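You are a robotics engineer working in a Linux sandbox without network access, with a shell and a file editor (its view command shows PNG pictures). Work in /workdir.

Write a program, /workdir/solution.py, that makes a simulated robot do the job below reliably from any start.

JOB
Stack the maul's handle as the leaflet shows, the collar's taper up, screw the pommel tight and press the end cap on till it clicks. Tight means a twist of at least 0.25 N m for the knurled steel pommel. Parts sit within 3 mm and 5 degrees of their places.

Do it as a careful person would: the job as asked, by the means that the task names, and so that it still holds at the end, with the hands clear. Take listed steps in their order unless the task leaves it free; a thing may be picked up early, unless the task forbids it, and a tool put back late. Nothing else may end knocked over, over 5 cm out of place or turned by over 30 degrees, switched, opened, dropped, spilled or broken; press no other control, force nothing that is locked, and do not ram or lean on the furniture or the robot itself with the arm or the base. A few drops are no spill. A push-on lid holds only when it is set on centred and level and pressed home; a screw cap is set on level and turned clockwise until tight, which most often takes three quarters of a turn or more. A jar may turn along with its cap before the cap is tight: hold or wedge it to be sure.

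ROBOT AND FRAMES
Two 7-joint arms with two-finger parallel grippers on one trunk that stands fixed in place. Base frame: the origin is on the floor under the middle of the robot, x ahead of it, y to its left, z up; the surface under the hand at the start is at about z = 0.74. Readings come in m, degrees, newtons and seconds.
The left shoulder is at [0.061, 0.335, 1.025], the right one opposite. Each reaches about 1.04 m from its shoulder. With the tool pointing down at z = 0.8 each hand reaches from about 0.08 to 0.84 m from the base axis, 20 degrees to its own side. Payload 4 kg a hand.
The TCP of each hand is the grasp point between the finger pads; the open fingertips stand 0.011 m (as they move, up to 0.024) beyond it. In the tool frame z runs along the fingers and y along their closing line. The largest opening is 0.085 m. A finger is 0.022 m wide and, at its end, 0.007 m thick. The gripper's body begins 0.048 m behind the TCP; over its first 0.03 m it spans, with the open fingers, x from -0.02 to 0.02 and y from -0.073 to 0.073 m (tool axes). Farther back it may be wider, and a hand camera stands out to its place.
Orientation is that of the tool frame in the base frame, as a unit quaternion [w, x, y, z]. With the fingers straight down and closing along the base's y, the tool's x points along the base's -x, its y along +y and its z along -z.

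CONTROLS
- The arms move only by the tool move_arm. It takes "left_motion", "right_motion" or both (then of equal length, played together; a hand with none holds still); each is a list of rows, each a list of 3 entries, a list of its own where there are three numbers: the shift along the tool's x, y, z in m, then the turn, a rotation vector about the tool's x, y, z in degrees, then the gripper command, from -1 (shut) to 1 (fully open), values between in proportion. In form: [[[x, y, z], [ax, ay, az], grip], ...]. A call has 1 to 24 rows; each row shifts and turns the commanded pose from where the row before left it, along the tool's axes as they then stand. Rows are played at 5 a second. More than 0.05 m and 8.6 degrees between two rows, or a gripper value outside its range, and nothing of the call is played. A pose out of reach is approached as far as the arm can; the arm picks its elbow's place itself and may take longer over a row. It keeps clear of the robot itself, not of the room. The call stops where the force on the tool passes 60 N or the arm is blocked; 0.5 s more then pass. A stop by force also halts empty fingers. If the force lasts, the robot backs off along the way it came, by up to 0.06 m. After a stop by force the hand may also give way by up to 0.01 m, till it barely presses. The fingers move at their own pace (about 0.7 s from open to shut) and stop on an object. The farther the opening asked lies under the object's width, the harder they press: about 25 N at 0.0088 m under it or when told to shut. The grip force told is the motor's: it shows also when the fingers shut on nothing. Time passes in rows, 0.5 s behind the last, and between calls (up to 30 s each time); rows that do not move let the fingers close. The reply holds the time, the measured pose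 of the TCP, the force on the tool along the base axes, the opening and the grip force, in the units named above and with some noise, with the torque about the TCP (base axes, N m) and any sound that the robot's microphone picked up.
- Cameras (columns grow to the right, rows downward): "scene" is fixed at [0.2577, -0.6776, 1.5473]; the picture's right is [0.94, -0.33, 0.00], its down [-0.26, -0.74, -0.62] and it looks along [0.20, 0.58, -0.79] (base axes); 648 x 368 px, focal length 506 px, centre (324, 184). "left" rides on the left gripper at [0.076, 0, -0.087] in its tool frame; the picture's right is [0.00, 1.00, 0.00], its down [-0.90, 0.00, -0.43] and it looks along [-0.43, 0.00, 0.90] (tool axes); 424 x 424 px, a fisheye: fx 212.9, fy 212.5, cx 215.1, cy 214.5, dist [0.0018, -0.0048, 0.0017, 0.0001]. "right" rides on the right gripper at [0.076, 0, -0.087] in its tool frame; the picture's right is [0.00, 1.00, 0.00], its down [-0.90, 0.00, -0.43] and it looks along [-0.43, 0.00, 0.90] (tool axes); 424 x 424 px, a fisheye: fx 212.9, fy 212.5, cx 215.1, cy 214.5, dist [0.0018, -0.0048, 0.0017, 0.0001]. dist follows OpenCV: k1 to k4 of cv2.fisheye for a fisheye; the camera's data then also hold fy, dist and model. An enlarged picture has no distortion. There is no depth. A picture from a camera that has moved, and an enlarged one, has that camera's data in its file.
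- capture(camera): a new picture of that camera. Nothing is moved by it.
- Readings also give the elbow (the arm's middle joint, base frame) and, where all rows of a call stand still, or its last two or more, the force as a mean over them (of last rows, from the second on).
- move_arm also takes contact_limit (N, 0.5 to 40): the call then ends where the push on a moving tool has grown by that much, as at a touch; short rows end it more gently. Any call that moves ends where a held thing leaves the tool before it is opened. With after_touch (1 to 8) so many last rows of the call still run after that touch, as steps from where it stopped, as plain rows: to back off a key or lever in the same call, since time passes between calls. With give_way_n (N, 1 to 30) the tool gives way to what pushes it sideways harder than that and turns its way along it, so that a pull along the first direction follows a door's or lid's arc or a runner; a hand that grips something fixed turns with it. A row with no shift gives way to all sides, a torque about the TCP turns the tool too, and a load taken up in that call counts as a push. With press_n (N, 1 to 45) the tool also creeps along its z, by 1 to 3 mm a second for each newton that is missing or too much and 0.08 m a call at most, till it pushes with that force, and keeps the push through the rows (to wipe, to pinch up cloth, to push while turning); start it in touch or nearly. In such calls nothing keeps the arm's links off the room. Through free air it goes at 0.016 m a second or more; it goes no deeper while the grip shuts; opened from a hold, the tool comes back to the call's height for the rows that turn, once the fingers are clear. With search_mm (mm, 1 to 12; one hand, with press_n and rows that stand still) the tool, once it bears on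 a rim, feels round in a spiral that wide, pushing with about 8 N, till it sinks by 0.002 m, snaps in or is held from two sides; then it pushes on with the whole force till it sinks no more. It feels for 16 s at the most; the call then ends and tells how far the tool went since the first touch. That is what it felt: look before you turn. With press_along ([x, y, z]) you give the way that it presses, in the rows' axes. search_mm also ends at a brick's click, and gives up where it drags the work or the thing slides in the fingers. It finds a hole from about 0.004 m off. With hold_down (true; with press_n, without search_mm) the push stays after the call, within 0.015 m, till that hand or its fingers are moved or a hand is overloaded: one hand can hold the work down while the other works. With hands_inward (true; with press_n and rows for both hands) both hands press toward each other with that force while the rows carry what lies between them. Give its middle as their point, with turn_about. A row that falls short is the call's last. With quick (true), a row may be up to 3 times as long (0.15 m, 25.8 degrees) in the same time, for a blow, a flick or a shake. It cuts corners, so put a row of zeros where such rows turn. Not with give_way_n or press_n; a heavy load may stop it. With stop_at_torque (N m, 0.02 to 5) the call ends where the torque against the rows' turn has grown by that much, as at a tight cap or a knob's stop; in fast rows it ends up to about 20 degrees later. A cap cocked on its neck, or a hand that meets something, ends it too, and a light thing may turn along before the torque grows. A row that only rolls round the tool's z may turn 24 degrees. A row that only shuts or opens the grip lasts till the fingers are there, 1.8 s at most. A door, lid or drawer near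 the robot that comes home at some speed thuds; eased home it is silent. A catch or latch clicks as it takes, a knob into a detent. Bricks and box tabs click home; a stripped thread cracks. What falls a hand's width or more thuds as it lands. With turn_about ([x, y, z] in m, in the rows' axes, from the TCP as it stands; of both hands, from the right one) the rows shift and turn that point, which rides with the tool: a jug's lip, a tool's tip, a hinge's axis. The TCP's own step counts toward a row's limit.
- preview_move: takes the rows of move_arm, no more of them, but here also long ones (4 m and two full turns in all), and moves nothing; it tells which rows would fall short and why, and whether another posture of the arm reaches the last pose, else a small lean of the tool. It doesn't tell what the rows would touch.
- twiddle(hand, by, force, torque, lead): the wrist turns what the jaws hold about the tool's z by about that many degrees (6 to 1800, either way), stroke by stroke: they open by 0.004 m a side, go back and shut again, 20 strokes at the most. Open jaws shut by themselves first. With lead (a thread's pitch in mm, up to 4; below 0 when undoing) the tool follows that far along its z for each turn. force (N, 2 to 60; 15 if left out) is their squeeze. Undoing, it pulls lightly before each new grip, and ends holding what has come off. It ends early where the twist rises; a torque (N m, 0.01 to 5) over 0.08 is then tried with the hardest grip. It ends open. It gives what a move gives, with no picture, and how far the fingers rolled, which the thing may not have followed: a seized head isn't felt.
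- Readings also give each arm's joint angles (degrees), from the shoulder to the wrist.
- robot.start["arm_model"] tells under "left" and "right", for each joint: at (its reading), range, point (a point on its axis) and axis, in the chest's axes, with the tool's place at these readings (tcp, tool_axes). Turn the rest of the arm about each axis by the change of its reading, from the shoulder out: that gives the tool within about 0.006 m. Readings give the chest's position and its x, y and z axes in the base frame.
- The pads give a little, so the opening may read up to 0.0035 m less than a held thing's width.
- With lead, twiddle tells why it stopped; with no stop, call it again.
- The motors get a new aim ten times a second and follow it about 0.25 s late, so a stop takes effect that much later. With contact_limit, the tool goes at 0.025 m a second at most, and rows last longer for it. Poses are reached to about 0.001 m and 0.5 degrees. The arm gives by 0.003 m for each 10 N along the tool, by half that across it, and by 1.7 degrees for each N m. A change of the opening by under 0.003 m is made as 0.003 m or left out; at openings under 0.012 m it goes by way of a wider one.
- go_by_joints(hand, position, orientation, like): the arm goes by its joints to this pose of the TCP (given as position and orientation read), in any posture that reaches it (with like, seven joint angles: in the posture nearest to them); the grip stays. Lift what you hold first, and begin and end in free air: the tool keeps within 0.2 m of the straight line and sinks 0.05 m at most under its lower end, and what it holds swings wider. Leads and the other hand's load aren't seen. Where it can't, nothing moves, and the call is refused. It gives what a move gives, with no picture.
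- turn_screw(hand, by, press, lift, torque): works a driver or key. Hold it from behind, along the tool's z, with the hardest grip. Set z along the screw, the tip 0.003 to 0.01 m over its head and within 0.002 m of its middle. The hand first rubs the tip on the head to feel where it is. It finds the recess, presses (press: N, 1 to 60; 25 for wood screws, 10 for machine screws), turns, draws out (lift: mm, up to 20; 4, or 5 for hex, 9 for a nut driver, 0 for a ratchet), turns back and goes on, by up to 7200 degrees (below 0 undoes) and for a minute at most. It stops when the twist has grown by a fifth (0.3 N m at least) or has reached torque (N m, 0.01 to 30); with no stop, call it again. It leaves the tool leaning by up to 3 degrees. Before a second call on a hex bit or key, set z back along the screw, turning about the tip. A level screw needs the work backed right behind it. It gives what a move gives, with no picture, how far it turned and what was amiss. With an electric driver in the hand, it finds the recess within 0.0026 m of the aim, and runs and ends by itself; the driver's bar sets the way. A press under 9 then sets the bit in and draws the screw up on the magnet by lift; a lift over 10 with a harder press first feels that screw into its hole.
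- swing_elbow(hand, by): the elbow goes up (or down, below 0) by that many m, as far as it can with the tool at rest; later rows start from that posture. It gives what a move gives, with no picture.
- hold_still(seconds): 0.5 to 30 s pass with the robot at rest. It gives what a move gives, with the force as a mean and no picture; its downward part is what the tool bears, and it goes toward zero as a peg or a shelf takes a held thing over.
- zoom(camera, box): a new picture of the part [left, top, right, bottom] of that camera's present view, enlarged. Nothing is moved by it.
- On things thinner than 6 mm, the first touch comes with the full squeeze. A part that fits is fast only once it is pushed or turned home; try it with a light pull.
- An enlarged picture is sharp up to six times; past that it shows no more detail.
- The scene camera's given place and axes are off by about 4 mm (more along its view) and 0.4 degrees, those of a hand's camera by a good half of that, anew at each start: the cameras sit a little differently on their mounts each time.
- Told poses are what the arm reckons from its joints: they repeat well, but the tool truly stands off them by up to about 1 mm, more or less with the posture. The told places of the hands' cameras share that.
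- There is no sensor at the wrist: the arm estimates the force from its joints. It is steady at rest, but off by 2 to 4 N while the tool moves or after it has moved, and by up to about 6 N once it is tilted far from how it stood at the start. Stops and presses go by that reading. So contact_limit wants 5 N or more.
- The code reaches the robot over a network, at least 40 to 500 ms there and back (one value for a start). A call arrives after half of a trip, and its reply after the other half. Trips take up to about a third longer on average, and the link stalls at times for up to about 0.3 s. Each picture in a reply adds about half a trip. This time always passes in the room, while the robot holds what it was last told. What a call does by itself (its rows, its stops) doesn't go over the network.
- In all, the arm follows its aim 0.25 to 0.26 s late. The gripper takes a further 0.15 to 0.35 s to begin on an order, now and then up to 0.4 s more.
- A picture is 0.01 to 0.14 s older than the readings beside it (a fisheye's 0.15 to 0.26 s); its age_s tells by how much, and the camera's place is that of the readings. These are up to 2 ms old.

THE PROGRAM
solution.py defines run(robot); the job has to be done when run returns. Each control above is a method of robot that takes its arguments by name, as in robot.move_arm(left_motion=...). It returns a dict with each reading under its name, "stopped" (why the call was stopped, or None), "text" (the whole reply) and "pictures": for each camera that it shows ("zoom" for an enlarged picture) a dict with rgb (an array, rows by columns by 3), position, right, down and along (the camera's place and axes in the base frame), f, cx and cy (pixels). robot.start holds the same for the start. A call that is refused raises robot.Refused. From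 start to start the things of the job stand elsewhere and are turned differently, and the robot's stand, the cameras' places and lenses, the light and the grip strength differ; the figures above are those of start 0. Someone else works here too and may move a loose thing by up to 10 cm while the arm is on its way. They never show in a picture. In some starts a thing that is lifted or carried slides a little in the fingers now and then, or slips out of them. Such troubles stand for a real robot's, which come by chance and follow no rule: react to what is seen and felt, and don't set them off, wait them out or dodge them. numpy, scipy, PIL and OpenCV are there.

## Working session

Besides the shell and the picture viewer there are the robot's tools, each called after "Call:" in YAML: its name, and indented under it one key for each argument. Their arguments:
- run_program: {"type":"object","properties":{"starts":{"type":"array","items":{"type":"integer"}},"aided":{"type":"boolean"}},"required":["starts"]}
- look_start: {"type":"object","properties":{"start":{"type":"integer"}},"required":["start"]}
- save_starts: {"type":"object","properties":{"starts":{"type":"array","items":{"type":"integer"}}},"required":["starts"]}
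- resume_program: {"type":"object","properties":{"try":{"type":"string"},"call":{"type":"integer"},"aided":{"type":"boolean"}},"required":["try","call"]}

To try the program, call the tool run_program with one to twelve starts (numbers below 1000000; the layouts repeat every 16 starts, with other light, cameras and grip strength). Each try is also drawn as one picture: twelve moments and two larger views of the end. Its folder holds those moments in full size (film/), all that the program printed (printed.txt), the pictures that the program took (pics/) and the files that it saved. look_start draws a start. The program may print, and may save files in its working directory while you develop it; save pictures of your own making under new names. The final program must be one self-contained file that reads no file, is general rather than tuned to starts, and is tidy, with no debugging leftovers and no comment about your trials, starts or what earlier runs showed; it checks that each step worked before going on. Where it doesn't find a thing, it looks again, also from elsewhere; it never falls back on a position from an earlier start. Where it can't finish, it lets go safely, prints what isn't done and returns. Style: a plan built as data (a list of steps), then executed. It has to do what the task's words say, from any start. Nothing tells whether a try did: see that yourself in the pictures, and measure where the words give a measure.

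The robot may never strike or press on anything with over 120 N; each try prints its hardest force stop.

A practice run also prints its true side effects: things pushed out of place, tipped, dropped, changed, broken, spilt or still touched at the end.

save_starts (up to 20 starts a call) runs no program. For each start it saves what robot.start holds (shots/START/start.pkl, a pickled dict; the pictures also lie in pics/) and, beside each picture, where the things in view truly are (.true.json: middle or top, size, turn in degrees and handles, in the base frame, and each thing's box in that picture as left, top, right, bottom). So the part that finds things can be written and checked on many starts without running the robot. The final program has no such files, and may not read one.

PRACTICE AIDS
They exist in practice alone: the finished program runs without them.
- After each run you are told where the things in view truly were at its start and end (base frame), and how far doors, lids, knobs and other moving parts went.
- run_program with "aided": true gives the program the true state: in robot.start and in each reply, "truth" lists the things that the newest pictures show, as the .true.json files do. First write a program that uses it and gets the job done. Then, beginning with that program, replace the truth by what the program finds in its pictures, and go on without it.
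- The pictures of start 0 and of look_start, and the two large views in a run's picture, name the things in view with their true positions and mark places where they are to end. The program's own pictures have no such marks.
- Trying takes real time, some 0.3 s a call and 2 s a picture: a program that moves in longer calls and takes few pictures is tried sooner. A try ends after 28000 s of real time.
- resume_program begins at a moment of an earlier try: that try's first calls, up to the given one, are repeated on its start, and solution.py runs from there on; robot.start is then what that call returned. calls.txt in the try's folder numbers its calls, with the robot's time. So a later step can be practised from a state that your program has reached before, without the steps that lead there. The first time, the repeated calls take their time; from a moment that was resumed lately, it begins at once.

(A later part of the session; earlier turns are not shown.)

```bash
cd /workdir && cat src/30_view.py
```

```text
# ---------------------------------------------------------------- pictures

class Camera:
    """Where a camera stands and how it maps the room to pixels."""

    def __init__(self, data, correction=np.zeros(6)):
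        axes = np.c_[data["right"], data["down"], data["along"]]
        self.eye = data["position"] + axes @ correction[:3]
        self.axes = axes @ turn(correction[3:])
        self.focal = np.array([data["f"], data.get("fy", data["f"])])
        self.middle = np.array([data["cx"], data["cy"]])
        self.fisheye = data.get("model") == "fisheye"
        self.dist = data.get("dist")

    def project(self, points):
        local = (np.asarray(points) - self.eye) @ self.axes
        if not self.fisheye:
            return self.middle + self.focal * local[..., :2] / np.maximum(local[..., 2:], 1e-3)
        off_axis = np.linalg.norm(local[..., :2], axis=-1, keepdims=True) + 1e-9
        angle = np.arctan2(off_axis, local[..., 2:])
        angle = angle * (1 + sum(k * angle ** (2 * i + 2) for i, k in enumerate(self.dist)))
        return self.middle + self.focal * local[..., :2] * angle / off_axis

    def on_level(self, point, z):
        """Where the line of sight through the point meets the level z."""
        return self.eye + (point - self.eye) * (z - self.eye[2]) / (point[2] - self.eye[2])


def sample(image, pixels):
    """The image's values at the given pixels, which may have any leading shape."""
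    flat = np.asarray(pixels, np.float32).reshape(-1, 2)
    width = min(len(flat), 1024)
    padded = np.resize(flat, (-(-len(flat) // width), width, 2))
    values = cv2.remap(image, padded, None, cv2.INTER_LINEAR, borderMode=cv2.BORDER_REPLICATE)
    return values.reshape(-1, *image.shape[2:])[:len(flat)].reshape(*np.shape(pixels)[:-1], *image.shape[2:])


def edge_tensor(rgb, blur):
    """Per pixel the three numbers that give the colour edge's strength across any direction."""
    smooth = cv2.GaussianBlur(np.log(rgb.astype(np.float32) + 30), (0, 0), blur)
    gx, gy = (cv2.Sobel(smooth, -1, dx, 1 - dx, scale=1 / 8) for dx in (1, 0))
    return np.dstack([(gx * gx).mean(axis=2), (gx * gy).mean(axis=2), (gy * gy).mean(axis=2)])


def strength_across(tensor, normals):
    nx, ny = normals[..., 0], normals[..., 1]
    return np.sqrt(np.maximum(tensor[..., 0] * nx * nx + 2 * tensor[..., 1] * nx * ny + tensor[..., 2] * ny * ny, 0))


class View(Camera):
    """A picture, with the means to lay the edges of a model onto it."""

    def __init__(self, picture, correction=np.zeros(6)):
        super().__init__(picture, correction)
        self.rgb = np.ascontiguousarray(picture["rgb"])
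        self.tensor = edge_tensor(self.rgb, 1.0)
        self.faint = 0.008 + 1.5 * float(np.median(np.sqrt(self.tensor[..., 0] + self.tensor[..., 2])))

    def softened(self):
        """The same view with its edges spread out, for laying on outlines that are only roughly right."""
        soft = copy.copy(self)
        soft.tensor, soft.faint = edge_tensor(self.rgb, 3.5), self.faint / 2
        return soft

    def shows(self, pixels, margin=2):
        size = np.array(self.rgb.shape[1::-1])
        inside = ((pixels >= margin) & (pixels < size - margin)).all(axis=-1)
        return inside & (np.linalg.norm(pixels - size / 2, axis=-1) < 0.52 * size[0]) if self.fisheye else inside

    def colours(self, points):
        """The logarithms of red, green and blue at each of the points."""
        return np.log(sample(cv2.GaussianBlur(self.rgb, (0, 0), 0.8), self.project(points)) + 8.0)

    def colour(self, points):
        return np.median(self.colours(points), axis=0)

    def trace(self, points, tangents):
        """The pixels of edge points and the edges' normals in the picture."""
        pixels = self.project(points)
        along = self.project(points + 1e-4 * tangents) - pixels
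        normals = along[:, ::-1] * [1, -1]
        return pixels, normals / (np.linalg.norm(normals, axis=1)[:, None] + 1e-12)

    def strength(self, pixels, normals):
        return strength_across(sample(self.tensor, pixels), normals) * self.shows(pixels)

    def agreement(self, points, tangents):
        """From 0 to 1: how much of the model's outline lies on sharp edges of the picture."""
        pixels, normals = self.trace(points, tangents)
        steps = np.array([-4.0, -0.6, 0.0, 0.6, 4.0])
        across = self.strength(pixels[:, None] + normals[:, None] * steps[:, None], normals[:, None])
        along = self.strength(pixels, normals[:, ::-1] * [1, -1])
        ridge = across[:, 1:4].max(axis=1) - np.maximum(across[:, [0, 4]].mean(axis=1), 0.7 * along)
        ridge = np.maximum(ridge, 0)
        return float(np.mean(ridge / (ridge + self.faint)))

    def slide(self, points, tangents, ways, reach, count=22):
        """The shift along two ways, up to the reach, that lays the outline best on the edges, and its worth."""
        pixels, normals = self.trace(points, tangents)
        rates = np.stack([(self.project(points + 1e-4 * way) - pixels) / 1e-4 for way in ways])
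        count = int(min(reach * np.linalg.norm(rates, axis=2).mean(axis=1).max() / 1.5, count)) + 1
        steps = np.linspace(-reach, reach, 2 * count + 1)
        shifts = np.stack(np.meshgrid(steps, steps), axis=-1).reshape(-1, 2)
        few = slice(None, None, max(1, len(points) // 70))
        edges = self.strength(pixels[few] + np.einsum("sw,wnk->snk", shifts, rates[:, few]), normals[few])
        worth = (edges / (edges + 2 * self.faint)).mean(axis=1)
        return shifts[worth.argmax()] @ np.array(ways), float(worth.max())

    def snap(self, points, tangents, motions, slack, spans=(5, 4, 3, 2, 2), first=0.0):
        """Amounts of the given small motions of the points that put them on the nearest edges.

        Each motion is an array like the points; slack is how far each may plausibly go."""
        motions, amounts = np.array(motions), np.zeros(len(motions)) + first
        stiffness = np.diag(1 / np.square(slack))
        for span in spans:
            moved = points + np.tensordot(amounts, motions, 1)
            pixels, normals = self.trace(moved, tangents)
            steps = np.arange(-span - 0.5, span + 0.75, 0.5)
            edges = self.strength(pixels[:, None] + normals[:, None] * steps[:, None], normals[:, None])
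            peaks = (edges[:, 1:-1] > edges[:, :-2]) & (edges[:, 1:-1] >= edges[:, 2:])
            best = 1 + (np.sqrt(edges[:, 1:-1]) * peaks * np.exp(-0.5 * (steps[1:-1] / span) ** 2)).argmax(axis=1)
            low, top, high = (edges[np.arange(len(best)), best + k] for k in (-1, 0, 1))
            gaps = steps[best] + np.clip(0.25 * (high - low) / np.maximum(2 * top - low - high, 1e-9), -0.5, 0.5)
            trust = peaks.any(axis=1) * top ** 2 / (top ** 2 + self.faint ** 2)
            rates = ((self.project(moved + 1e-4 * motions) - pixels) / 1e-4 * normals).sum(axis=2).T
            change = np.zeros(len(motions))
            for _ in range(4):
                weights = 0.25 * trust / (1 + ((gaps - rates @ change) / (0.4 * span)) ** 2)
                change = np.linalg.solve(rates.T @ (weights[:, None] * rates) + stiffness,
                                         rates.T @ (weights * gaps) - stiffness @ amounts)
            amounts += change
        return amounts

    def fit(self, shape, centre, axis, reach, height_slack, tilt_slack):
        """The shape's centre, axis and agreement after moving it onto the picture's edges."""
        level = np.eye(3)[:2]
        if reach:
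            centre = centre + self.slide(*shape.outline(centre, axis, self.eye), level, reach)[0]
        start = centre
        for spans in [(10, 7, 5)] * (tilt_slack > 3) + [(5, 4, 3), (3, 2, 2)]:
            points, tangents = shape.outline(centre, axis, self.eye)
            points = points + (start - centre)
            hinges = np.linalg.svd(axis[None])[2][1:]
            motions = [np.broadcast_to(way, points.shape) for way in np.eye(3)]
            motions += [np.cross(hinge, points - start) for hinge in hinges]
            slack = [0.02, 0.02, height_slack] + [math.radians(tilt_slack)] * 2
            first = np.r_[centre - start, 0, 0]
            amounts = self.snap(points, tangents, motions, slack, spans, first)
            centre, axis = start + amounts[:3], turn(np.degrees(amounts[3:] @ hinges)) @ axis
        return centre, axis, self.agreement(*shape.outline(centre, axis, self.eye))


def camera_correction(sightings, z):
    """The shift and turn, in its own axes, that makes a camera see one upright maul in all the sightings.

    Each sighting is a view with the maul's centre and axis in it; z is the centre's true height.
    Also gives the largest misfit that is left."""
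    rows, misfits = [], []
    for (view, centre, axis), rise in product(sightings, (-0.03, 0.09)):
        point = centre + rise * axis
        rows.append(np.c_[view.axes, np.radians(np.cross(view.axes.T, point - view.eye).T), -np.eye(3)[:, :2]])
        misfits.append((z + rise) * UP - point)
    rows, misfits = np.vstack(rows), np.concatenate(misfits)
    stiffness = np.diag([0.1] * 3 + [0.001] * 3 + [0.0] * 2) ** 2
    solution = np.linalg.solve(rows.T @ rows + stiffness, rows.T @ misfits)
    return solution[:6], np.abs(rows @ solution - misfits).max()
```

```bash
cd /workdir && cat src/40_find.py
```

```text
# ---------------------------------------------------------------- finding things

@dataclass
class Board:
    """The grey board, its long side across the robot."""
    centre: np.ndarray
    yaw: float

    def place(self, x, y):
        return self.centre + x * heading(self.yaw) + y * heading(self.yaw + 90)

    def edge(self, point):
        """How far inside the nearest edge the point is, and the way out across that edge."""
        ways = [heading(self.yaw + 90 * k) for k in range(4)]
        depths = [BOARD_HALF[k % 2] - (point - self.centre) @ way for k, way in enumerate(ways)]
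        return min(depths), ways[int(np.argmin(depths))]

    def level(self, point):
        return BOARD_Z if self.edge(point)[0] > 0 else TABLE_Z

    def rim(self, count=24):
        """Points along the edges and the way out at each."""
        points, ways = [], []
        for k in range(4):
            out, along = heading(self.yaw + 90 * k), heading(self.yaw + 90 * k + 90)
            spread = np.linspace(-0.98, 0.98, count)[:, None] * BOARD_HALF[1 - k % 2]
            points.append(self.centre + BOARD_HALF[k % 2] * out + spread * along)
            ways.append(np.tile(out, (count, 1)))
        return np.vstack(points), np.vstack(ways)


def find_board(views):
    """The board, as the rectangle that is grey inside and has the table's green round it; None if unseen."""
    cell = 2 * MM
    xs, ys = np.arange(-0.1, 1.1, cell), np.arange(-0.9, 0.9, cell)
    grid = np.dstack([*np.meshgrid(xs, ys), np.full((len(ys), len(xs)), BOARD_Z)])
    greens = []
    for view in views:
        pixels = view.project(grid)
        light = np.log(cv2.blur(sample(view.rgb, pixels).astype(np.float32), (3, 3)) + 10)
        greens.append(np.where(view.shows(pixels), greenness_of(light), np.nan))

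    def contrast(board):
        points, ways = board.rim()
        outside, inside = ((points + side * ways - grid[0, 0])[:, :2] / cell for side in (0.004, -0.004))
        return sum(np.nansum(np.clip(sample(green, outside) - sample(green, inside), -0.15, 0.15))
                   for green in greens) / (0.15 * len(points))

    def best_near(board, reach, step, yaws):
        shifts = np.arange(-reach, reach + step / 2, step)
        return max((Board(board.centre + [dx, dy, 0], board.yaw + yaw) for dx in shifts for dy in shifts
                    for yaw in yaws), key=contrast)

    scores = []
    for yaw in range(-10, 11, 2):
        points, ways = Board(np.zeros(3), yaw).rim()
        kernel = np.zeros((451, 301), np.float32)
        for side in (0.005, 0.012, -0.005, -0.012):
            columns, rows = np.round((points + side * ways)[:, :2] / cell + (150, 225)).astype(int).T
            kernel[rows, columns] = np.sign(side)
        score = sum(cv2.filter2D(np.nan_to_num(np.clip(green, -0.1, 0.4), nan=0.1), -1, kernel) for green in greens)
        scores.append((score.max(), yaw, grid.reshape(-1, 3)[score.argmax()]))
    _, yaw, centre = max(scores, key=lambda entry: entry[0])
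    board = best_near(Board(centre, yaw), 0.008, 0.002, np.arange(-1.5, 1.6, 0.5))
    return board if contrast(board) > 0.4 else None


def round_things(view, middle, half, z, radii, least):
    """Places on the level z that have edges all round them within the radii (mm), the clearest first."""
    xs, ys = (middle[k] + np.arange(-half[k], half[k], MM) for k in range(2))
    grid = np.dstack([*np.meshgrid(xs, ys), np.full((len(ys), len(xs)), z)])
    pixels = view.project(grid)
    tensor = edge_tensor(sample(cv2.GaussianBlur(view.rgb, (0, 0), 0.7), pixels), 1.0)
    faint = 0.004 + 2 * np.median(np.sqrt(tensor[..., 0] + tensor[..., 2]))
    shown, votes = view.shows(pixels), []
    for angle in range(0, 360, 20):
        way = heading(angle)[:2]
        edge = np.maximum(strength_across(tensor, way) - strength_across(tensor, heading(angle + 90)), 0) * shown
        spoke = np.zeros((2 * radii[1] + 1,) * 2, np.uint8)
        cv2.line(spoke, *(tuple(int(round(v)) for v in radii[1] + r * way) for r in radii), 1)
        votes.append(cv2.dilate((edge / (edge + faint)).astype(np.float32), spoke, borderValue=0))
    score = cv2.GaussianBlur(np.sort(votes, axis=0)[1:10].mean(axis=0), (0, 0), 1.0)
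    peaks = (score == ndimage.maximum_filter(score, radii[0] + radii[1])) & (score > least)
    return list(grid[peaks][np.argsort(-score[peaks])])


@dataclass(eq=False)
class Part:
    """A loose part; its votes add up how well each kind has matched it in all pictures."""
    kind: str
    centre: np.ndarray
    axis: np.ndarray
    votes: Counter = field(default_factory=Counter)

    @property
    def shape(self):
        return SHAPES[self.kind]

    @property
    def thin(self):
        return self.shape.height < 0.005

    @property
    def balls(self):
        """Balls (x, y, z, radius) that fill it."""
        half = self.shape.height / 2
        return [[*point, half] for point in circle(self.centre, self.shape.radius - half, self.axis, 12)]

    @property
    def on_rest(self):
        """Whether it is a shim that lies level on a rest, where the fingers can reach below it."""
        return self.thin and self.centre[2] > BOARD_Z + SHIM_RISE - MM and tilt_of(self.axis) < 6

    @property
    def hard_to_catch(self):
        return self.thin and not self.on_rest

    @property
    def sure(self):
        rival = max((vote for kind, vote in self.votes.items() if kind != self.kind), default=0.0)
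        return self.votes[self.kind] - rival > 0.15


def warmth_of(colour):
    return colour[..., 0] - colour[..., 2]


def greenness_of(colour):
    return colour[..., 1] - (colour[..., 0] + colour[..., 2]) / 2


def kinds_by_colour(view, top, radius, surround, grey):
    """The kinds of part that the colours of a top face allow; grey is the board's colour."""
    colour = view.colour(circles(top, radius * np.array([0.5, 0.62, 0.75])))
    red, green, blue = colour - grey
    warmth, light = red - blue, colour.max() - view.colour(surround).max()
    hue = (red - green) / max(warmth, 0.1)
    if warmth > 0.2 and hue > 0.76:
        return ["red"]
    if warmth > 0.3:
        allowed = {"orange": hue > 0.36, "collar": hue < 0.42, "shim": hue < 0.42, "cap": hue < 0.36 and warmth > 0.55}
    else:
        # Glare whitens a brass face but leaves its walls yellow.
        warmths = warmth_of(view.colours(circles(top, radius * np.linspace(0.05, 1.25, 40))) - grey)
        glaring = light > -0.15 and np.percentile(warmths, 97) > 0.28
        allowed = {"pommel": True, "black": light < 0.3, "cream": light > -0.15, "collar": glaring, "shim": glaring}
    return [kind for kind in allowed if allowed[kind]]


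def resting_fit(view, kind, spot, board, grey):
    """Centre, axis and agreement of a part of that kind lying near the spot, flat or else propped up."""
    shape, (depth, out) = SHAPES[kind], board.edge(spot)
    levels = [BOARD_Z] * int(depth > -0.012) + [TABLE_Z] * int(depth < 0)
    flat = max((view.fit(shape, view.on_level(spot, level + shape.height / 2), UP, 0.009, 0.0007, 0.5)
                for level in levels), key=lambda fit: fit[2])
    if kind == "shim" and warmth_of(view.colour(circle(flat[0], 0.002)) - grey) > 0.2:
        return view.fit(shape, view.on_level(flat[0], BOARD_Z + SHIM_RISE + shape.height / 2), UP, 0.002, 0.0007, 0.5)
    guesses = []
    if -0.03 < depth < 0.008:
        guesses += [(BOARD_Z, tilt * np.cross(UP, out)) for tilt in (28, 40, 52)]
    if flat[2] < 0.55:
        guesses += [(levels[0] + shape.height / 2 + 0.004, 18 * heading(way)) for way in range(0, 360, 60)]
    fits = [view.fit(shape, view.on_level(spot, z), turn(tilt) @ UP, 0.011, 0.002, 10) for z, tilt in guesses]
    return max([flat] + [fit for fit in fits if tilt_of(fit[1]) > 5 and fit[2] > flat[2] + 0.05],
               key=lambda fit: fit[2])


def support(view, kind, fit):
    """How strongly the view speaks for the fit: the better it agrees and the more edges it explains."""
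    centre, axis, agreement = fit
    return (agreement - 0.3) * len(SHAPES[kind].outline(centre, axis, view.eye)[0]) * SHAPES[kind].radius / 2.4


def odd_fit(view, kind, spot, board):
    """The best fit of a part of that kind that lies near the spot piled, propped, on edge or upside down."""
    shape, soft, fits = SHAPES[kind], view.softened(), []
    tilts = (30, 60, 90, 120, 150) if kind == "cap" else (22, 42, 65, 90)
    groups = [[(turn(tilt * heading(way)) @ UP, 0.0) for way in range(0, 360, 20)] for tilt in tilts]
    groups += [[(UP, 0.0), (UP, 0.006), (UP, 0.012)]] + [[(-UP, 0.0)]] * (kind in ("collar", "cap"))
    for poses in groups:
        guesses = []
        for axis, rise in poses:
            centre = view.on_level(spot, board.level(spot) + shape.depth(axis) + rise)
            shift, worth = soft.slide(*shape.outline(centre, axis, view.eye), np.eye(3)[:2], 0.014, count=10)
            guesses.append((worth, centre + shift, axis))
        guesses.sort(key=lambda guess: -guess[0])
        fits += [view.fit(shape, centre, axis, 0.002, 0.002, 10) for _, centre, axis in guesses[:4]]
    return max(fits, key=lambda fit: fit[2] + support(view, kind, fit))


def identify(view, spot, small, board, grey, earlier=None):
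    """The part that the view shows at the spot, or None; earlier is what was known of it."""
    kinds = kinds_by_colour(view, spot, 0.008 if small else 0.016, circle(spot, 0.032), grey)
    kinds = [kind for kind in kinds if (kind == "cap") == small]
    fits = {kind: resting_fit(view, kind, spot, board, grey) for kind in kinds}
    fits = {kind: fit for kind, fit in fits.items() if fit[2] > 0.42}
    if not fits:
        return None
    votes = Counter(earlier.votes if earlier else {})
    for kind, (centre, axis, agreement) in fits.items():
        shape = SHAPES[kind]
        length = len(shape.outline(centre, axis, view.eye)[0]) * shape.radius / 12
        votes[kind] += (agreement - 0.3) * length / 0.2
    kind = max(votes, key=votes.get)
    return Part(kind, *fits[kind][:2], votes) if kind in fits else None
```

```bash
cd /workdir && cat src/50_arm.py src/60_bench.py
```

```text
# ---------------------------------------------------------------- arms

def tool_axes(yaw, lean=(0.0, 0.0, 0.0)):
    """The tool's axes when it points down, is turned by the yaw and then leans about its own axes."""
    return turn(yaw * UP) @ np.diag([-1.0, 1.0, -1.0]) @ turn(lean)


def levelling_pitch(axis):
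    """The lean about the closing line that sets upright an axis given in the tool's axes."""
    return -math.degrees(math.atan2(-axis[0], -axis[2]))


def righting_pitch(axis):
    """The lean that tips a steep part, its axis given in the tool's axes, far enough over to fall upright."""
    pitch = levelling_pitch(axis)
    return float(np.clip(pitch - math.copysign(30, pitch), -50, 30))


def tip_length(opening):
    """How far the fingertips stand beyond the TCP."""
    return math.sqrt(0.0575 ** 2 - (opening / 2 - 0.0055) ** 2) - 0.033


def hand_depth(axes, opening):
    """How high above the board the TCP has to stay for the fingertips, and for the camera to clear what lies there."""
    return max(0.011 * abs(axes[2, 0]) - tip_length(opening) * axes[2, 2], 0.015 - axes[2] @ [0.098, 0.0, -0.085])


def hand_clearance(position, axes, width, opening, balls):
    """The least gap between balls (x, y, z, radius) and the hand whose fingers close from the opening to the width."""
    tip, outer = tip_length(width), opening / 2 + 0.009
    # Each box: x from, x to, |y| from, |y| to, z from, z to, rounding.
    boxes = np.array([[-0.011, 0.011, width / 2, outer, -0.03, tip, 0.0],
                      [-0.02, 0.02, 0.0, outer + 0.028, -0.085, -0.015, 0.0],
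                      [-0.055, 0.098, 0.0, 0.018, -0.12, -0.085, 0.0],
                      [0.0, 0.079, 0.0, 0.046, -0.165, -0.14, 0.0],
                      [0.0, 0.0, 0.0, 0.0, -0.3, -0.09, 0.042]])
    local = (balls[:, :3] - position) @ axes
    local[:, 1] = np.abs(local[:, 1])
    outside = np.maximum(boxes[:, None, 0:6:2] - local, local - boxes[:, None, 1:6:2]).clip(0)
    return (np.linalg.norm(outside, axis=2) - boxes[:, 6:] - balls[:, 3]).min()


class Arm:
    """One arm with its gripper and camera; both arms share the newest readings."""

    UPPER_ARM, FOREARM, WRIST = 0.421, 0.314, 0.31
    REACH = (0.27, 0.715)

    def __init__(self, robot, side, readings):
        self.robot, self.side, self.readings = robot, side, readings
        self.sign = 1 if side == "left" else -1
        self.shoulder = np.array([0.061, 0.335 * self.sign, 1.025])
        self.rest_yaw = 180 - 90 * self.sign
        self.lens = robot.start["pictures"][side]
        self.mount = {key: self.axes.T @ self.lens[key] for key in ("right", "down", "along")}
        self.mount_offset = self.axes.T @ (self.lens["position"] - self.position)
        self.correction = np.zeros(6)
        self.grey = np.zeros(3)
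        self.grip = 1.0
        self.parked = False
        self.stalled = False
        self.sounds = []

    @property
    def position(self):
        return np.array(self.readings[self.side + "_position"])

    @property
    def axes(self):
        return Rotation.from_quat(np.roll(self.readings[self.side + "_orientation"], -1)).as_matrix()

    @property
    def opening(self):
        return self.readings[self.side + "_opening"]

    @property
    def joints(self):
        return self.readings[self.side + "_joint angles"]

    @property
    def yaw(self):
        rough = self.middle_yaw(self.position) - self.sign * self.joints[6]
        return rough + (bearing(self.axes[:, 1]) - 90 - rough + 180) % 360 - 180

    @property
    def lean(self):
        return turn_of(tool_axes(self.yaw).T @ self.axes)

    @property
    def wound_up(self):
        """Whether the arm has stalled, or its shoulder has tipped over backward and turned toward its stop."""
        return self.stalled or self.joints[1] < 0 and abs(self.joints[0]) > 90

    def middle_yaw(self, position):
        """The yaw at which the last joint stands in the middle of its range."""
        return bearing(position - self.shoulder) + 180

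    def easy_yaw(self, position, yaw):
        middle = self.middle_yaw(position)
        return float(np.clip(yaw, middle - 100, middle + 100))

    def within_reach(self, position, pointing=-UP):
        """The position, drawn toward or away from the shoulder on its level until the arm reaches it."""
        wrist = position - self.WRIST * pointing - self.shoulder
        near, far = (math.sqrt(max(reach ** 2 - wrist[2] ** 2, 0.01)) for reach in self.REACH)
        out = math.hypot(wrist[0], wrist[1])
        return position + at_height(wrist, 0.0) * (np.clip(out, near, far) / out - 1)

    def reaches(self, position, pointing=-UP):
        return apart(self.within_reach(position, pointing), position) < MM

    def posture_for(self, position, axes, backward=False):
        """The joint angles for a pose with the elbow on top and the wrist bent forward, or else backward."""
        wrist = position - self.WRIST * axes[:, 2] - self.shoulder
        span = np.linalg.norm(wrist)
        raised = tilt_of(wrist / span) - corner_angle(self.UPPER_ARM, span, self.FOREARM)
        bent = 180 - corner_angle(self.UPPER_ARM, self.FOREARM, span)
        forearm = turn(bearing(wrist) * UP) @ turn([0.0, raised + bent, 0.0])
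        roll, flex, twist = Rotation.from_matrix(forearm.T @ axes).as_euler("ZYZ", degrees=True)
        hand = [roll % 360 - 180, -flex, twist] if backward else [roll, flex, twist % 360 - 180]
        angles = [-bearing(wrist), raised, 0.0, bent, *hand]
        return [angle * self.sign if joint % 2 == 0 else angle for joint, angle in enumerate(angles)]

    def strain(self, position, axes):
        """How far the worst joint is from its easy angle in that pose; 1 is as far as is safe."""
        easy, safe = np.array([[15, 40, 0, 80, 0, 75, 0], [60, 60, 60, 50, 80, 38, 150]])
        return (np.abs(self.posture_for(position, axes) - easy * [self.sign, 1, 1, 1, 1, 1, 1]) / safe).max()

    def can_travel(self, position, axes):
        """Whether the wrist bends far enough to keep these axes at the travelling height above the position."""
        above = self.within_reach(at_height(position, TRAVEL_Z), axes[:, 2])
        return self.posture_for(above, axes)[5] < 114

    def ask(self, control, **arguments):
        try:
            return getattr(self.robot, control)(**arguments)
        except self.robot.Refused as refusal:
            raise Setback(f"{control} was refused: {refusal}") from refusal

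    def call(self, control, **arguments):
        """Uses a control that moves the arm, and keeps its readings and sounds."""
        reply = self.ask(control, **arguments)
        self.readings.update(reply)
        self.sounds.append(str(reply.get("heard", "")))
        self.parked = False
        return reply

    def rows(self, waypoints, step, degrees=7.0):
        """The rows that lead through waypoints (position, yaw, lean), bending the way to stay within reach."""
        position, axes, rows = self.position, self.axes, []
        start = np.r_[position, self.yaw, self.lean]
        for waypoint in waypoints:
            change = np.r_[waypoint] - start
            swing = abs(change[3]) + np.linalg.norm(change[4:])
            count = max(1, math.ceil(np.linalg.norm(change[:3]) / step), math.ceil(swing / degrees))
            for pose in start + np.outer(np.arange(1, count + 1) / count, change):
                next_axes = tool_axes(pose[3], pose[4:])
                shift = self.within_reach(pose[:3], next_axes[:, 2]) - position
                shift *= min(1.0, 1.2 * step / (np.linalg.norm(shift) + 1e-9))
                rows.append([(axes.T @ shift).tolist(), turn_of(axes.T @ next_axes).tolist(), self.grip])
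                position, axes = position + shift, next_axes
            start = start + change
        return rows

    def play(self, rows, **limits):
        """Plays the rows and tells why they were stopped, if they were."""
        for first in range(0, len(rows), 24):
            stopped = self.call("move_arm", **{self.side + "_motion": rows[first:first + 24]}, **limits)["stopped"]
            if stopped:
                return stopped
        return None

    def waypoint(self, position, yaw=None, lean=None):
        return position, self.yaw if yaw is None else yaw, self.lean if lean is None else lean

    def glide(self, waypoints):
        stopped = self.play(self.rows(waypoints, 0.04))
        if stopped:
            raise Setback(f"the {self.side} arm was stopped: {stopped}")

    def move(self, position, yaw=None, lean=None, via=(), precision=0.005):
        """Goes through free air to the pose, by way of other positions, and makes sure of arriving."""
        goal = self.waypoint(position, yaw, lean)
        target = self.within_reach(position, tool_axes(*goal[1:])[:, 2])
        waypoints = [self.waypoint(via[0])] + [(point, *goal[1:]) for point in via[1:]] if via else []
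        if via:
            self.lift_elbow()
        for _ in range(3):
            self.glide(waypoints + [goal])
            miss, waypoints = np.linalg.norm(self.position - target), []
            if miss < precision or miss > 0.02:
                break
        if miss > 0.005:
            self.stalled = True
            raise Setback(f"the {self.side} arm fell short")

    def feel(self, position, yaw=None, lean=None, limit=6, step=0.005):
        """Goes slowly to the pose and tells whether it got there untouched."""
        return not self.play(self.rows([self.waypoint(position, yaw, lean)], step), contact_limit=limit)

    def lift_elbow(self):
        """Raises the elbow if it has strayed out to the side, where a wall may be."""
        if self.sign * self.readings[self.side + "_elbow"][1] > max(0.43, self.sign * self.position[1] + 0.02):
            self.call("swing_elbow", hand=self.side, by=0.2)

    def rise(self, z=TRAVEL_Z):
        if self.position[2] < z - 0.005:
            self.move(at_height(self.position, z))

    def set_opening(self, opening):
        """Sets the opening that the next rows ask for."""
        self.grip = float(np.clip(opening / 0.085 * 2 - 1, -1, 1))

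    def work_fingers(self, opening):
        self.set_opening(opening)
        self.play([[[0.0] * 3, [0.0] * 3, self.grip]])

    def park(self):
        if not self.parked:
            self.unwind()
            self.move(np.array([0.40, 0.43 * self.sign, 1.08]), 180 - 60 * self.sign, np.zeros(3),
                      via=[at_height(self.position, max(self.position[2], TRAVEL_Z))])
            self.parked = True

    def go_by_joints(self, position, axes, like):
        """Goes to the pose in the posture nearest to the given one, and tells whether it got there."""
        orientation = np.roll(Rotation.from_matrix(axes).as_quat(), 1)
        try:
            return not self.call("go_by_joints", hand=self.side, position=list(map(float, position)),
                                 orientation=orientation.tolist(), like=list(map(float, like)))["stopped"]
        except Setback:
            return False

    def take_posture(self):
        """Goes to the posture from which the whole board is reached without a twist of the arm."""
        return any(self.go_by_joints([x, y * self.sign, z], tool_axes(180 - 60 * self.sign), [0, 10, 0, 85, 0, 85, 60])
                   for x, y, z in ((0.42, 0.30, 1.10), (0.40, 0.42, 1.15), (0.50, 0.25, 1.12)))

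    def unwind(self):
        """Takes the posture anew if the arm is wound up, going back toward its side until that can be done."""
        if self.wound_up:
            self.stalled = False
            for point in np.linspace(at_height(self.position, 1.08), [0.42, 0.30 * self.sign, 1.10], 5):
                self.glide([self.waypoint(point)])
                if self.position[2] > 1.03 and self.take_posture():
                    return

    def look(self, points=None):
        """A view from the hand's camera: all it sees, or enlarged round the points."""
        if points is None:
            return View(self.ask("capture", camera=self.side)["pictures"][self.side], self.correction)
        pose = {key: self.axes @ way for key, way in self.mount.items()}
        camera = Camera({**self.lens, **pose, "position": self.position + self.axes @ self.mount_offset})
        pixels, size = camera.project(points), self.lens["rgb"].shape[0]
        low, high = pixels.min(axis=0).clip(0, size), pixels.max(axis=0).clip(0, size)
        side = int(np.clip((high - low).max(), size / 6 + 1, size))
        left, top = (int(corner) for corner in np.clip((low + high - side) / 2, 0, size - side))
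        reply = self.ask("zoom", camera=self.side, box=[left, top, left + side, top + side])
        return View(reply["pictures"]["zoom"], self.correction)


# ---------------------------------------------------------------- the bench

@dataclass
class Grasp:
    """How to take a part; a direct grasp can go on to the tang without a new grip."""
    arm: Arm
    position: np.ndarray
    yaw: float
    lean: np.ndarray
    opening: float
    direct: bool


class Bench:
    """What is known of the things on the table, and where there is room among them."""

    def __init__(self):
        self.board = None
        self.foot = None
        self.stacked = []
        self.parts = []
        self.pegs = []
        self.rests = []
        self.tried = []

    def on_maul(self, height):
        return self.foot + height * UP

    @property
    def round_tang(self):
        return [kind for kind in self.stacked if kind != "cap"]

    @property
    def stack_height(self):
        return HEAD_HEIGHT + sum(SHAPES[kind].height for kind in self.round_tang)

    def loose(self, kind):
        return [part for part in self.parts if part.kind == kind]

    def forget(self, part):
        self.parts = [other for other in self.parts if other is not part]

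    def note(self, part, instead_of=None):
        if part:
            self.forget(instead_of)
            self.parts.append(part)
            if part.on_rest:
                self.rests = [rest for rest in self.rests if apart(rest, part.centre) > 0.02] + [part.centre]

    def lacking(self, kind):
        """How many more parts of that kind have to lie on the bench than are known to."""
        return PARTS.count(kind) - self.stacked.count(kind) - len(self.loose(kind))

    def maul_frame(self):
        """Points that a picture of the whole maul has to take in."""
        return np.vstack([circle(self.foot, 0.042), circle(self.on_maul(TANG_HEIGHT), 0.022)])

    def behind_maul(self, point, eye):
        return any(apart(point + (eye - point) * (self.foot[2] + height - point[2]) / (eye[2] - point[2]), self.foot)
                   < (HEAD_RADIUS if height < HEAD_HEIGHT else 0.017)
                   for height in np.arange(0.01, min(self.stack_height, eye[2] - self.foot[2]), 0.01))

    def tall_things(self):
        """Balls (x, y, z, radius) that fill the maul and line the front of the leaflet behind the board."""
        radii = [(height, HEAD_RADIUS) for height in np.arange(0.0, 0.065, 0.008)]
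        radii += [(height, 0.019 if height < self.stack_height else 0.005) for height in np.arange(0.07, 0.2, 0.008)]
        balls = [[*self.on_maul(height), radius] for height, radius in radii]
        balls += [[*self.board.place(BOARD_HALF[0] + 0.065 + 0.4 * rise, y) + rise * UP, 0.02]
                  for rise in np.arange(0.0, 0.26, 0.025) for y in np.arange(-0.45, 0.46, 0.025)]
        return np.array(balls)

    def low_things(self, besides=None):
        """Balls that fill the pegs, rests and loose parts, apart from the given part and what lies under it."""
        fixed = [[*peg, 0.005] for peg in self.pegs] + [[*at_height(rest, BOARD_Z), 0.009] for rest in self.rests]
        balls = [ball for ball in fixed if not besides or apart(ball, besides.centre) > besides.shape.radius]
        balls += [ball for part in self.parts if part is not besides for ball in part.balls]
        return np.array(balls).reshape(-1, 4)

    def spots(self, spacing):
        """Places all over the board, away from its edges."""
        return [self.board.place(x, y) for x in np.arange(-0.13, 0.115, spacing)
                for y in np.arange(-0.32, 0.325, spacing)]

    def detour(self, start, goal):
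        """The place to go by, on the start's level, so that a carried part passes over as few things as may be."""
        balls, shares = self.low_things(), np.linspace(0.0, 1.0, 25)[:, None]

        def cost(a, b):
            gaps = np.linalg.norm((a + shares * (b - a))[:, None, :2] - balls[:, :2], axis=2) - balls[:, 3]
            return apart(a, b) * (1 + 400 * (0.028 - gaps.min(axis=1, initial=0.028)).mean())

        places = [start] + [at_height(spot, start[2]) for spot in self.spots(0.02) if apart(spot, self.foot) > 0.11]
        return min(places, key=lambda place: cost(start, place) + cost(place, goal))

    def low_way(self, arm, opening, goal):
        """How far the hand can go toward the goal on its level without closing in on something tall."""
        balls, end, least = self.tall_things(), arm.position, -math.inf
        for point in np.linspace(end, at_height(goal, end[2]), 30):
            room = hand_clearance(point, arm.axes, 0.0, opening, balls)
            if room < least or not arm.reaches(point, arm.axes[:, 2]):
                break
            end, least = point, min(0.03, room - 0.3 * MM)
        return end

    def fingertip_aim(self, part):
        """Where the middle between the fingertips belongs to take the part."""
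        depth, out = self.board.edge(part.centre)
        underside = part.centre[2] - part.shape.height / 2
        aim, floor = part.centre, BOARD_Z
        if depth < -0.0055 and underside < BOARD_Z - 0.003:
            aim, floor = aim + max(0.0, depth + 0.0135) * out, TABLE_Z
        gap, beneath = (0.0, 0.003) if part.thin else (0.0015, -0.0005)
        beneath += 0.6 * part.shape.radius * np.hypot(*part.axis[:2])
        return at_height(aim, max(floor + gap, underside - beneath))

    def best_grasp(self, part, arms, like=None):
        """The roomiest grasp of the part, upright and by an arm that also reaches the tang if possible.

        Turns of the hand that were tried there before count for less. With like, only grasps near that one count."""
        aim, width = self.fingertip_aim(part), 2 * part.shape.radius
        opening = width + (0.008 if part.thin else 0.012)
        balls = np.vstack([self.tall_things(), self.low_things(part)])
        if aim[2] < BOARD_Z - MM:
            points, ways = self.board.rim(count=150)
            balls = np.vstack([balls, np.c_[points - 0.004 * (ways + UP), np.full(len(points), 0.004)]])
        balls = balls[np.hypot(*(balls[:, :2] - aim[:2]).T) < 0.2]
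        tried = [] if like else [yaw for place, yaw in self.tried if apart(place, part.centre) < 0.015]
        best, best_worth = None, -math.inf
        for arm, pitch, swing in product(arms, (0, 15, -15, 30, -30), range(-135, 136, 5)):
            yaw, lean = arm.middle_yaw(aim) + swing, np.array([0.0, pitch, 0.0])
            if like and (pitch != like.lean[1] or abs(yaw - like.yaw) > 18):
                continue
            axes = tool_axes(yaw, lean)
            # A leaning fingertip grips with its lower corner.
            corner = axes @ [-0.007 * np.sign(pitch), 0.0, tip_length(width)]
            position = aim - corner + 0.004 * abs(axes[2, 0]) * UP
            if not arm.reaches(position + 0.01 * UP, axes[:, 2]) or pitch and not arm.can_travel(position, axes):
                continue
            way_in = [arm.within_reach(position + rise * UP, axes[:, 2]) for rise in (0.0, 0.06, 0.12, 0.17)]
            room = min(hand_clearance(point, axes, width, opening, balls) if len(balls) else 1.0 for point in way_in)
            direct = pitch == 0 and tilt_of(part.axis) < 6 and arm.reaches(self.on_maul(TRAVEL_Z - BOARD_Z))
            askew = math.degrees(math.asin(abs(axes[:, 1] @ part.axis)))
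            worth = (min(room, 0.008) / MM + 4 * direct - 0.5 * askew - 0.08 * abs(pitch) - 0.004 * abs(swing)
                     - 2 * apart(aim, arm.shoulder) - 0.4 * arm.parked + min(room, 0.03) * 30
                     - 3 * sum(heading(yaw) @ heading(other) > 0.75 for other in tried))
            if tilt_of(part.axis) > STEEP:
                level, righting = levelling_pitch(axes.T @ part.axis), righting_pitch(axes.T @ part.axis)
                worth -= 0.3 * abs(level - righting) + 30 * max(arm.strain(position, axes) - 0.9, 0.0) * bool(pitch)
            if room > -0.002 and askew < 15 and worth > best_worth:
                best, best_worth = Grasp(arm, position, yaw, lean, opening, direct), worth
        return best

    def roomy_yaw(self, arm, spot, lean):
        """The yaw at which a hand with that lean comes down on the spot with room enough and least strain."""
        balls = np.vstack([self.tall_things(), self.low_things()])

        def trouble(yaw):
            axes = tool_axes(yaw, lean)
            way = [at_height(spot - 0.015 * axes[:, 2], z) for z in (BOARD_Z + 0.04, HOVER_Z + 0.02)]
            room = min(hand_clearance(point, axes, 0.0, 0.05, balls) for point in way)
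            return max(arm.strain(point, axes) for point in way) + 100 * max(0.012 - room, 0.0)

        return min((arm.middle_yaw(spot) + swing for swing in range(-130, 131, 10)), key=trouble)

    def free_rest(self, carrier, arms):
        """The top of an empty rest, with a low way to it, from which a shim can go on to the tang; or None."""
        for rest in sorted(self.rests, key=lambda rest: apart(rest, carrier.position)):
            grasp = self.best_grasp(Part("shim", rest, UP), arms)
            if (grasp and grasp.direct and all(apart(rest, part.centre) > 0.03 for part in self.parts)
                    and apart(self.low_way(carrier, grasp.opening, rest), rest) < 0.01):
                return at_height(rest, BOARD_Z + SHIM_RISE)
        return None

    def free_spot(self, carrier, arms):
        """A clear place on the board near the carrier's hand, from which an arm can take a part to the tang."""
        takers = [arm for arm in arms if arm.reaches(self.on_maul(TRAVEL_Z - BOARD_Z))]
        balls, pointing = self.low_things(), carrier.axes[:, 2]
        spots = [spot for spot in self.spots(0.01) if apart(spot, self.foot) > 0.135
                 and carrier.reaches(at_height(spot, HOVER_Z), pointing)
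                 and any(apart(spot, arm.shoulder) > 0.35 and arm.reaches(at_height(spot, HOVER_Z + 0.03))
                         for arm in takers)]
        if not spots:
            raise Unfinished("there is no free place on the board within reach")
        return max(spots, key=lambda spot: (np.hypot(*(balls[:, :2] - spot[:2]).T) - balls[:, 3]).min(initial=0.045)
                   - 0.04 * apart(spot, carrier.position))
```

```bash
cd /workdir && sed -n 1,330p src/70_job.py
```

```text
# ---------------------------------------------------------------- the job

@dataclass
class Held:
    """A part in a hand, with its centre and axis in the tool's axes; opening and direct are its grasp's."""
    arm: Arm
    part: Part
    offset: np.ndarray
    axis: np.ndarray
    opening: float
    direct: bool

    @property
    def centre(self):
        return self.arm.position + self.arm.axes @ self.offset

    @property
    def present(self):
        return abs(self.arm.opening - 2 * self.part.shape.radius) < 0.0035


class Job:
    """The steps of the assembly. Each checks its outcome and raises Setback if it has to be tried again."""

    def __init__(self, robot):
        readings = dict(robot.start)
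        self.arms = [Arm(robot, side, readings) for side in ("left", "right")]
        self.bench = Bench()
        self.held = None
        self.holder = None
        self.released = None
        self.maul_lost = False
        self.clicked = False

    # ------------------------------------------------------------ getting about

    def use(self, arm):
        """Gets the other arm out of this one's way."""
        for other in self.arms:
            if other is not arm and other is not self.holder:
                other.park()
        return arm

    def nearest_arm(self, point):
        """The arm that is best placed to work above the point; one that holds a part stays out."""
        if self.held:
            return self.held.arm
        return min(self.arms, key=lambda arm: abs(apart(point, arm.shoulder) - 0.4) + 0.08 * arm.parked)

    def fly(self, arm, position, yaw, lean=np.zeros(3), precision=0.005):
        """Takes the hand to a pose by way of a height that clears the tang."""
        self.use(arm).unwind()
        top = max(TRAVEL_Z, position[2])
        via = [at_height(arm.position, max(TRAVEL_Z, min(top, arm.position[2]))), at_height(position, top)]
        arm.move(position, yaw, lean, via, precision)

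    def carry_low(self, goal):
        """Moves the held part level toward the goal, as far as the way is clear, so that it can't fall far."""
        arm = self.held.arm
        if arm.position[2] < HOVER_Z and not arm.wound_up:
            for place in (self.bench.detour(arm.position, goal), goal):
                end = self.bench.low_way(arm, self.held.opening, place)
                if apart(arm.position, end) > 0.01:
                    arm.move(end)

    # ------------------------------------------------------------ looking

    def overlook(self, spot, swing=0.0):
        """Puts a hand's camera high above the spot."""
        arm = self.nearest_arm(spot)
        yaw = arm.rest_yaw + swing * arm.sign
        self.fly(arm, at_height(spot + 0.04 * heading(yaw), SURVEY_Z), yaw)
        return arm

    def tiles(self, offsets):
        """Places along the board, beginning on the side of the arm that is out."""
        side = next((arm.sign for arm in self.arms if not arm.parked), 1)
        return [self.bench.board.place(0.0, side * offset) for offset in offsets]

    def scan(self, spot, margin=0.1, swing=0.0):
        """Renews what is known of the parts and pegs round the spot, up to the margin beside the board."""
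        bench, half = self.bench, np.array([0.17 + min(margin, 0.1), 0.15])
        arm = self.overlook(spot, swing)
        wide = arm.look(spot + circle(0 * UP, 1.0) * [0.22, 0.18, 0.0])

        def on_bench(point):
            depth = bench.board.edge(point)[0]
            on_table = greenness_of(wide.colour(circle(point, 0.026)) - arm.grey) > 0.12
            return depth > -0.025 or depth > -margin and on_table

        def found(radii, least):
            return [point for point in round_things(wide, spot, half + 0.02, BOARD_Z + 0.009, radii, least)
                    if on_bench(point) and not bench.behind_maul(point, wide.eye)]

        def elsewhere(point):
            return (np.abs(point - spot)[:2] > half).any() or not wide.shows(wide.project(point), 15)

        rings = found((13, 20), 0.55)
        spots = [(point, True) for point in found((7, 11), 0.72)] + [(point, False) for point in rings]
        bench.pegs = [peg for peg in bench.pegs if elsewhere(peg)]
        bench.pegs += [peg for peg in found((3, 5), 0.5) if bench.board.edge(peg)[0] > 0.01
                       and warmth_of(wide.colour(circle(peg, 0.002)) - arm.grey) > 0.15]
        bench.parts = [part for part in bench.parts
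                       if elsewhere(part.centre) or any(apart(part.centre, point) < 0.01 for point, _ in spots)]
        view = None
        for point, small in sorted(spots, key=lambda entry: entry[1]):
            known = next((part for part in bench.parts if apart(part.centre, point) < part.shape.radius + 0.006), None)
            if elsewhere(point) or known and (known.sure or small):
                continue
            if not (view and view.shows(view.project(circle(point, 0.034))).all()):
                view = arm.look(circle(point, 0.04))
            bench.note(identify(view, point, small, bench.board, arm.grey, known), known)

    def survey(self, enough):
        """Looks over the bench, from ever other places and ever wider, until enough() says so, which it tells."""
        bench = self.bench
        for margin, swing, offsets in ((0.04, 0, (0.29, 0.09, -0.09, -0.29)),
                                       (0.12, 70, (0.42, 0.2, 0.0, -0.2, -0.42)),
                                       (0.25, 140, (0.5, 0.3, 0.1, -0.1, -0.3, -0.5))):
            for part in bench.parts:
                if bench.lacking(part.kind) < 0:
                    part.votes.clear()
            for spot in self.tiles(offsets):
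                if enough():
                    return True
                self.scan(spot, margin, swing)
        return enough()

    def fit_maul(self, view, reach=0.006, height_slack=0.001):
        """The maul's centre, axis and agreement in the view, near where it was last seen."""
        shape = maul_shape(self.bench.round_tang)
        return view.fit(shape, self.bench.on_maul(shape.height / 2), UP, reach, height_slack, 0.4)

    def tang_tip(self, view, least):
        """Where the view shows the tang's tip; least is the agreement asked for."""
        centre, axis, agreement = self.fit_maul(view)
        if agreement < least or tilt_of(axis) > 2:
            self.maul_lost = True
            raise Setback("the maul is not where it was")
        return at_height(centre, self.bench.foot[2] + TANG_HEIGHT)

    def sight_maul(self, view):
        """Renews the maul's place from a clear view and gives the tang's tip."""
        tip = self.tang_tip(view, CLEARLY)
        self.bench.foot = tip - TANG_HEIGHT * UP
        return tip

    def above_maul(self, arm, swing=0.0):
        """A view of the whole maul from above it, with the wrist as it is or else swung from its middle."""
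        position = at_height(self.bench.foot, TRAVEL_Z)
        self.fly(arm, position, arm.middle_yaw(position) + swing if swing else arm.easy_yaw(position, arm.yaw))
        return arm.look(self.bench.maul_frame())

    def seated_in(self, view, grey, kind, seat, tolerance):
        """Whether the view shows that kind of part level on the tang, its underside at the seat's height."""
        self.sight_maul(view)
        shape = SHAPES[kind]
        expected = self.bench.on_maul(seat + shape.height / 2)
        centre, axis, agreement = view.fit(shape, expected, UP, 0.002, 0.0005, 0.2)
        top = centre + axis * shape.height / 2
        kinds = kinds_by_colour(view, top, shape.radius, circle(self.bench.foot, 0.045), grey)
        return kind in kinds and agreement > 0.35 and apart(view.on_level(centre, expected[2]), expected) < tolerance

    def seated(self, arm, kind, seat, tolerance=0.0016):
        views = (self.above_maul(arm, swing) for swing in (0, 70, -70))
        return any(self.seated_in(view, arm.grey, kind, seat, tolerance) for view in views)

    # ------------------------------------------------------------ setting out

    def take_postures(self):
        waiting = [arm for arm in self.arms if not arm.take_posture()]
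        for arm in waiting:
            if not arm.take_posture():
                arm.park()

    def find_the_board(self):
        for x, y in ((0.45, 0.28), (0.40, 0.22), (0.52, 0.36)):
            for arm in self.arms:
                arm.move(np.array([x, y * arm.sign, 1.10]), arm.rest_yaw, np.zeros(3))
            views = [arm.look() for arm in self.arms]
            board = find_board(views)
            if board:
                self.bench.board = board
                for arm, view in zip(self.arms, views):
                    points = [board.place(across, along * arm.sign) for across, along
                              in product(np.linspace(-0.15, 0.15, 9), np.linspace(0.1, 0.34, 9))]
                    arm.grey = view.colour(np.array(points))
                return
        raise Unfinished("the board is nowhere to be seen")

    def find_the_maul(self):
        bench = self.bench
        near = [] if bench.foot is None else [bench.foot]
        for swing, offsets in ((0, (0.1, -0.1, -0.3, 0.3)), (70, (0.0, 0.2, 0.42, -0.2, -0.42))):
            for spot in near + self.tiles(offsets):
                arm = self.overlook(spot, swing)
                wide = arm.look(spot + circle(0 * UP, 1.0) * [0.22, 0.18, 0.0])
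                tops = round_things(wide, spot, (0.26, 0.2), BOARD_Z + HEAD_HEIGHT - 0.003, (25, 32), 0.5)
                for top in [top for top in tops if bench.board.edge(top)[0] > -0.1][:3]:
                    bench.foot = at_height(top, bench.board.level(top))
                    if bench.board.edge(top)[0] > -0.015:
                        bench.foot[2] = BOARD_Z
                    centre, _, agreement = self.fit_maul(arm.look(bench.maul_frame()), 0.016, 0.004)
                    if agreement > CLEARLY + 0.04:
                        bench.foot, self.maul_lost = at_height(centre, bench.foot[2]), False
                        return
        raise Unfinished("the maul is nowhere to be seen standing")

    def calibrate(self, side):
        """Finds how a hand's camera sits on its mount, by looking at the maul with the wrist turned three ways."""
        arm = next(arm for arm in self.arms if arm.side == side)
        arm.correction, sightings = np.zeros(6), []
        for swing in (-90, 1, 90):
            view = self.above_maul(arm, swing * arm.sign)
            centre, axis, agreement = self.fit_maul(view, 0.012, 0.004)
            if agreement > CLEARLY:
                sightings.append((view, centre, axis))
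        if len(sightings) < 2:
            self.maul_lost = True
            raise Setback("the maul is not where it was")
        correction, misfit = camera_correction(sightings, self.bench.foot[2] + TANG_HEIGHT / 2)
        if misfit > 0.002:
            raise Setback("the looks at the maul disagree")
        arm.correction = correction
        self.sight_maul(arm.look(self.bench.maul_frame()))

    def find_the_parts(self):
        if not self.survey(lambda: all(self.bench.lacking(kind) <= 0 for kind in SHAPES)):
            print("Not seen yet:", ", ".join(kind for kind in SHAPES if self.bench.lacking(kind) > 0))

    def steady_the_maul(self):
        """Sets the maul a little farther onto the board if it stands so near the edge that it could topple."""
        bench = self.bench
        depth, out = bench.board.edge(bench.foot)
        if not -0.04 < depth < 0.022:
            return
        balls = np.array([ball for part in bench.parts for ball in part.balls]
                         + [[*peg, -0.025] for peg in bench.pegs]).reshape(-1, 4)
        spots = [bench.foot + (depth - inward) * out + aside * np.cross(UP, out)
                 for inward, aside in product((0.026, 0.032), np.linspace(-0.03, 0.03, 7))]
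        spot = max(spots, key=lambda spot: (np.hypot(*(balls[:, :2] - spot[:2]).T) - balls[:, 3]).min(initial=0.06)
                   - 0.1 * apart(spot, bench.foot))
        arm = self.nearest_arm(bench.foot)
        arm.set_opening(0.03)
        swing = (bearing(out) - arm.middle_yaw(bench.foot) + 90) % 180 - 90
        tip = self.sight_maul(self.above_maul(arm, swing or 1))
        grip, lift = tip - 0.012 * UP, BOARD_Z - bench.foot[2] + 0.005
        arm.move(tip + 0.03 * UP, precision=0.0004)
        if not arm.feel(grip):
            raise Setback("the fingers met the tang")
        arm.work_fingers(0.0)
        try:
            arm.move(at_height(spot, grip[2] + lift), via=[grip + lift * UP])
        finally:
            arm.feel(at_height(arm.position, grip[2] + lift - 0.0055), limit=12, step=0.002)
            arm.work_fingers(0.03)
            bench.foot = at_height(arm.position, BOARD_Z)
        self.sight_maul(self.above_maul(arm))
        if bench.board.edge(bench.foot)[0] < 0.015:
            raise Setback("the maul still stands at the edge")

    # ------------------------------------------------------------ taking parts

    def choose(self, kind):
        """A loose part of that kind and the way to grasp it."""
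        bench = self.bench
        if not self.survey(lambda: bool(bench.loose(kind))):
            raise Unfinished(f"no {kind} can be found")
        parts = sorted(bench.loose(kind),
                       key=lambda part: (not part.sure, part.hard_to_catch, apart(part.centre, bench.foot)))
        for part in parts:
            grasp = bench.best_grasp(part, self.arms)
            if grasp:
                bench.tried.append((part.centre, grasp.yaw))
                return part, grasp
        self.lose(parts[0])
        raise Setback(f"the fingers can't get at the {kind}")

    def inspect(self, arm, part):
        """The part as it shows close up, or None if it is gone."""
        view, small = arm.look(circle(part.centre, 0.048)), part.kind == "cap"
        radii = (7, 11) if small else (12, 20)
        spots = round_things(view, part.centre, (0.02, 0.02), part.centre[2] + 0.003, radii, 0.4)
        for spot in spots[:1] + [part.centre + part.axis * part.shape.height / 3]:
            seen = identify(view, spot, small, self.bench.board, arm.grey, part)
            if seen:
                return seen
        return None

    def lose(self, part):
        """Forgets where the part was and looks for it round there."""
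        self.bench.forget(part)
        self.scan(at_height(part.centre, BOARD_Z), margin=0.1)

    def pick(self, kind):
        """Lifts a part of that kind off the bench."""
        part, grasp = self.choose(kind)
        arm = grasp.arm
        arm.set_opening(grasp.opening)
        self.fly(arm, at_height(grasp.position, grasp.position[2] + HOVER_Z - 0.778), grasp.yaw, grasp.lean)
        seen = self.inspect(arm, part)
        if not seen:
            self.lose(part)
            raise Setback(f"the {kind} is not where it was")
        self.bench.note(seen, part)
        better = self.bench.best_grasp(seen, [arm], like=grasp)
        if seen.kind != kind or not better or apart(seen.centre, part.centre) > 0.012:
            raise Setback(f"the {kind} lies otherwise than it seemed")
        grasp, part = better, seen
        arm.move(grasp.position + 0.018 * UP, grasp.yaw, grasp.lean, precision=0.0004)
        if part.hard_to_catch:
            # Only fingertips that touch the board catch a shim that lies flat on it.
            arm.feel(grasp.position - 0.005 * UP, step=0.002)
        else:
            arm.feel(grasp.position)
        if arm.position[2] > grasp.position[2] + part.shape.height / 2 + 1.5 * MM:
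            self.lose(part)
            raise Setback(f"the fingers met something over the {kind}")
        arm.work_fingers(0.0)
        offset = arm.axes.T @ (part.centre - arm.position) * [1, 0, 1]
        held = Held(arm, part, offset, arm.axes.T @ part.axis, grasp.opening, grasp.direct)
        if not held.present:
            arm.work_fingers(grasp.opening)
            self.lose(part)
            raise Setback(f"the fingers missed the {kind}")
        self.held = held
        self.bench.forget(part)
        arm.move(at_height(arm.position, arm.position[2] + BOARD_Z + 0.04 - part.centre[2]))

    def set_down(self):
```

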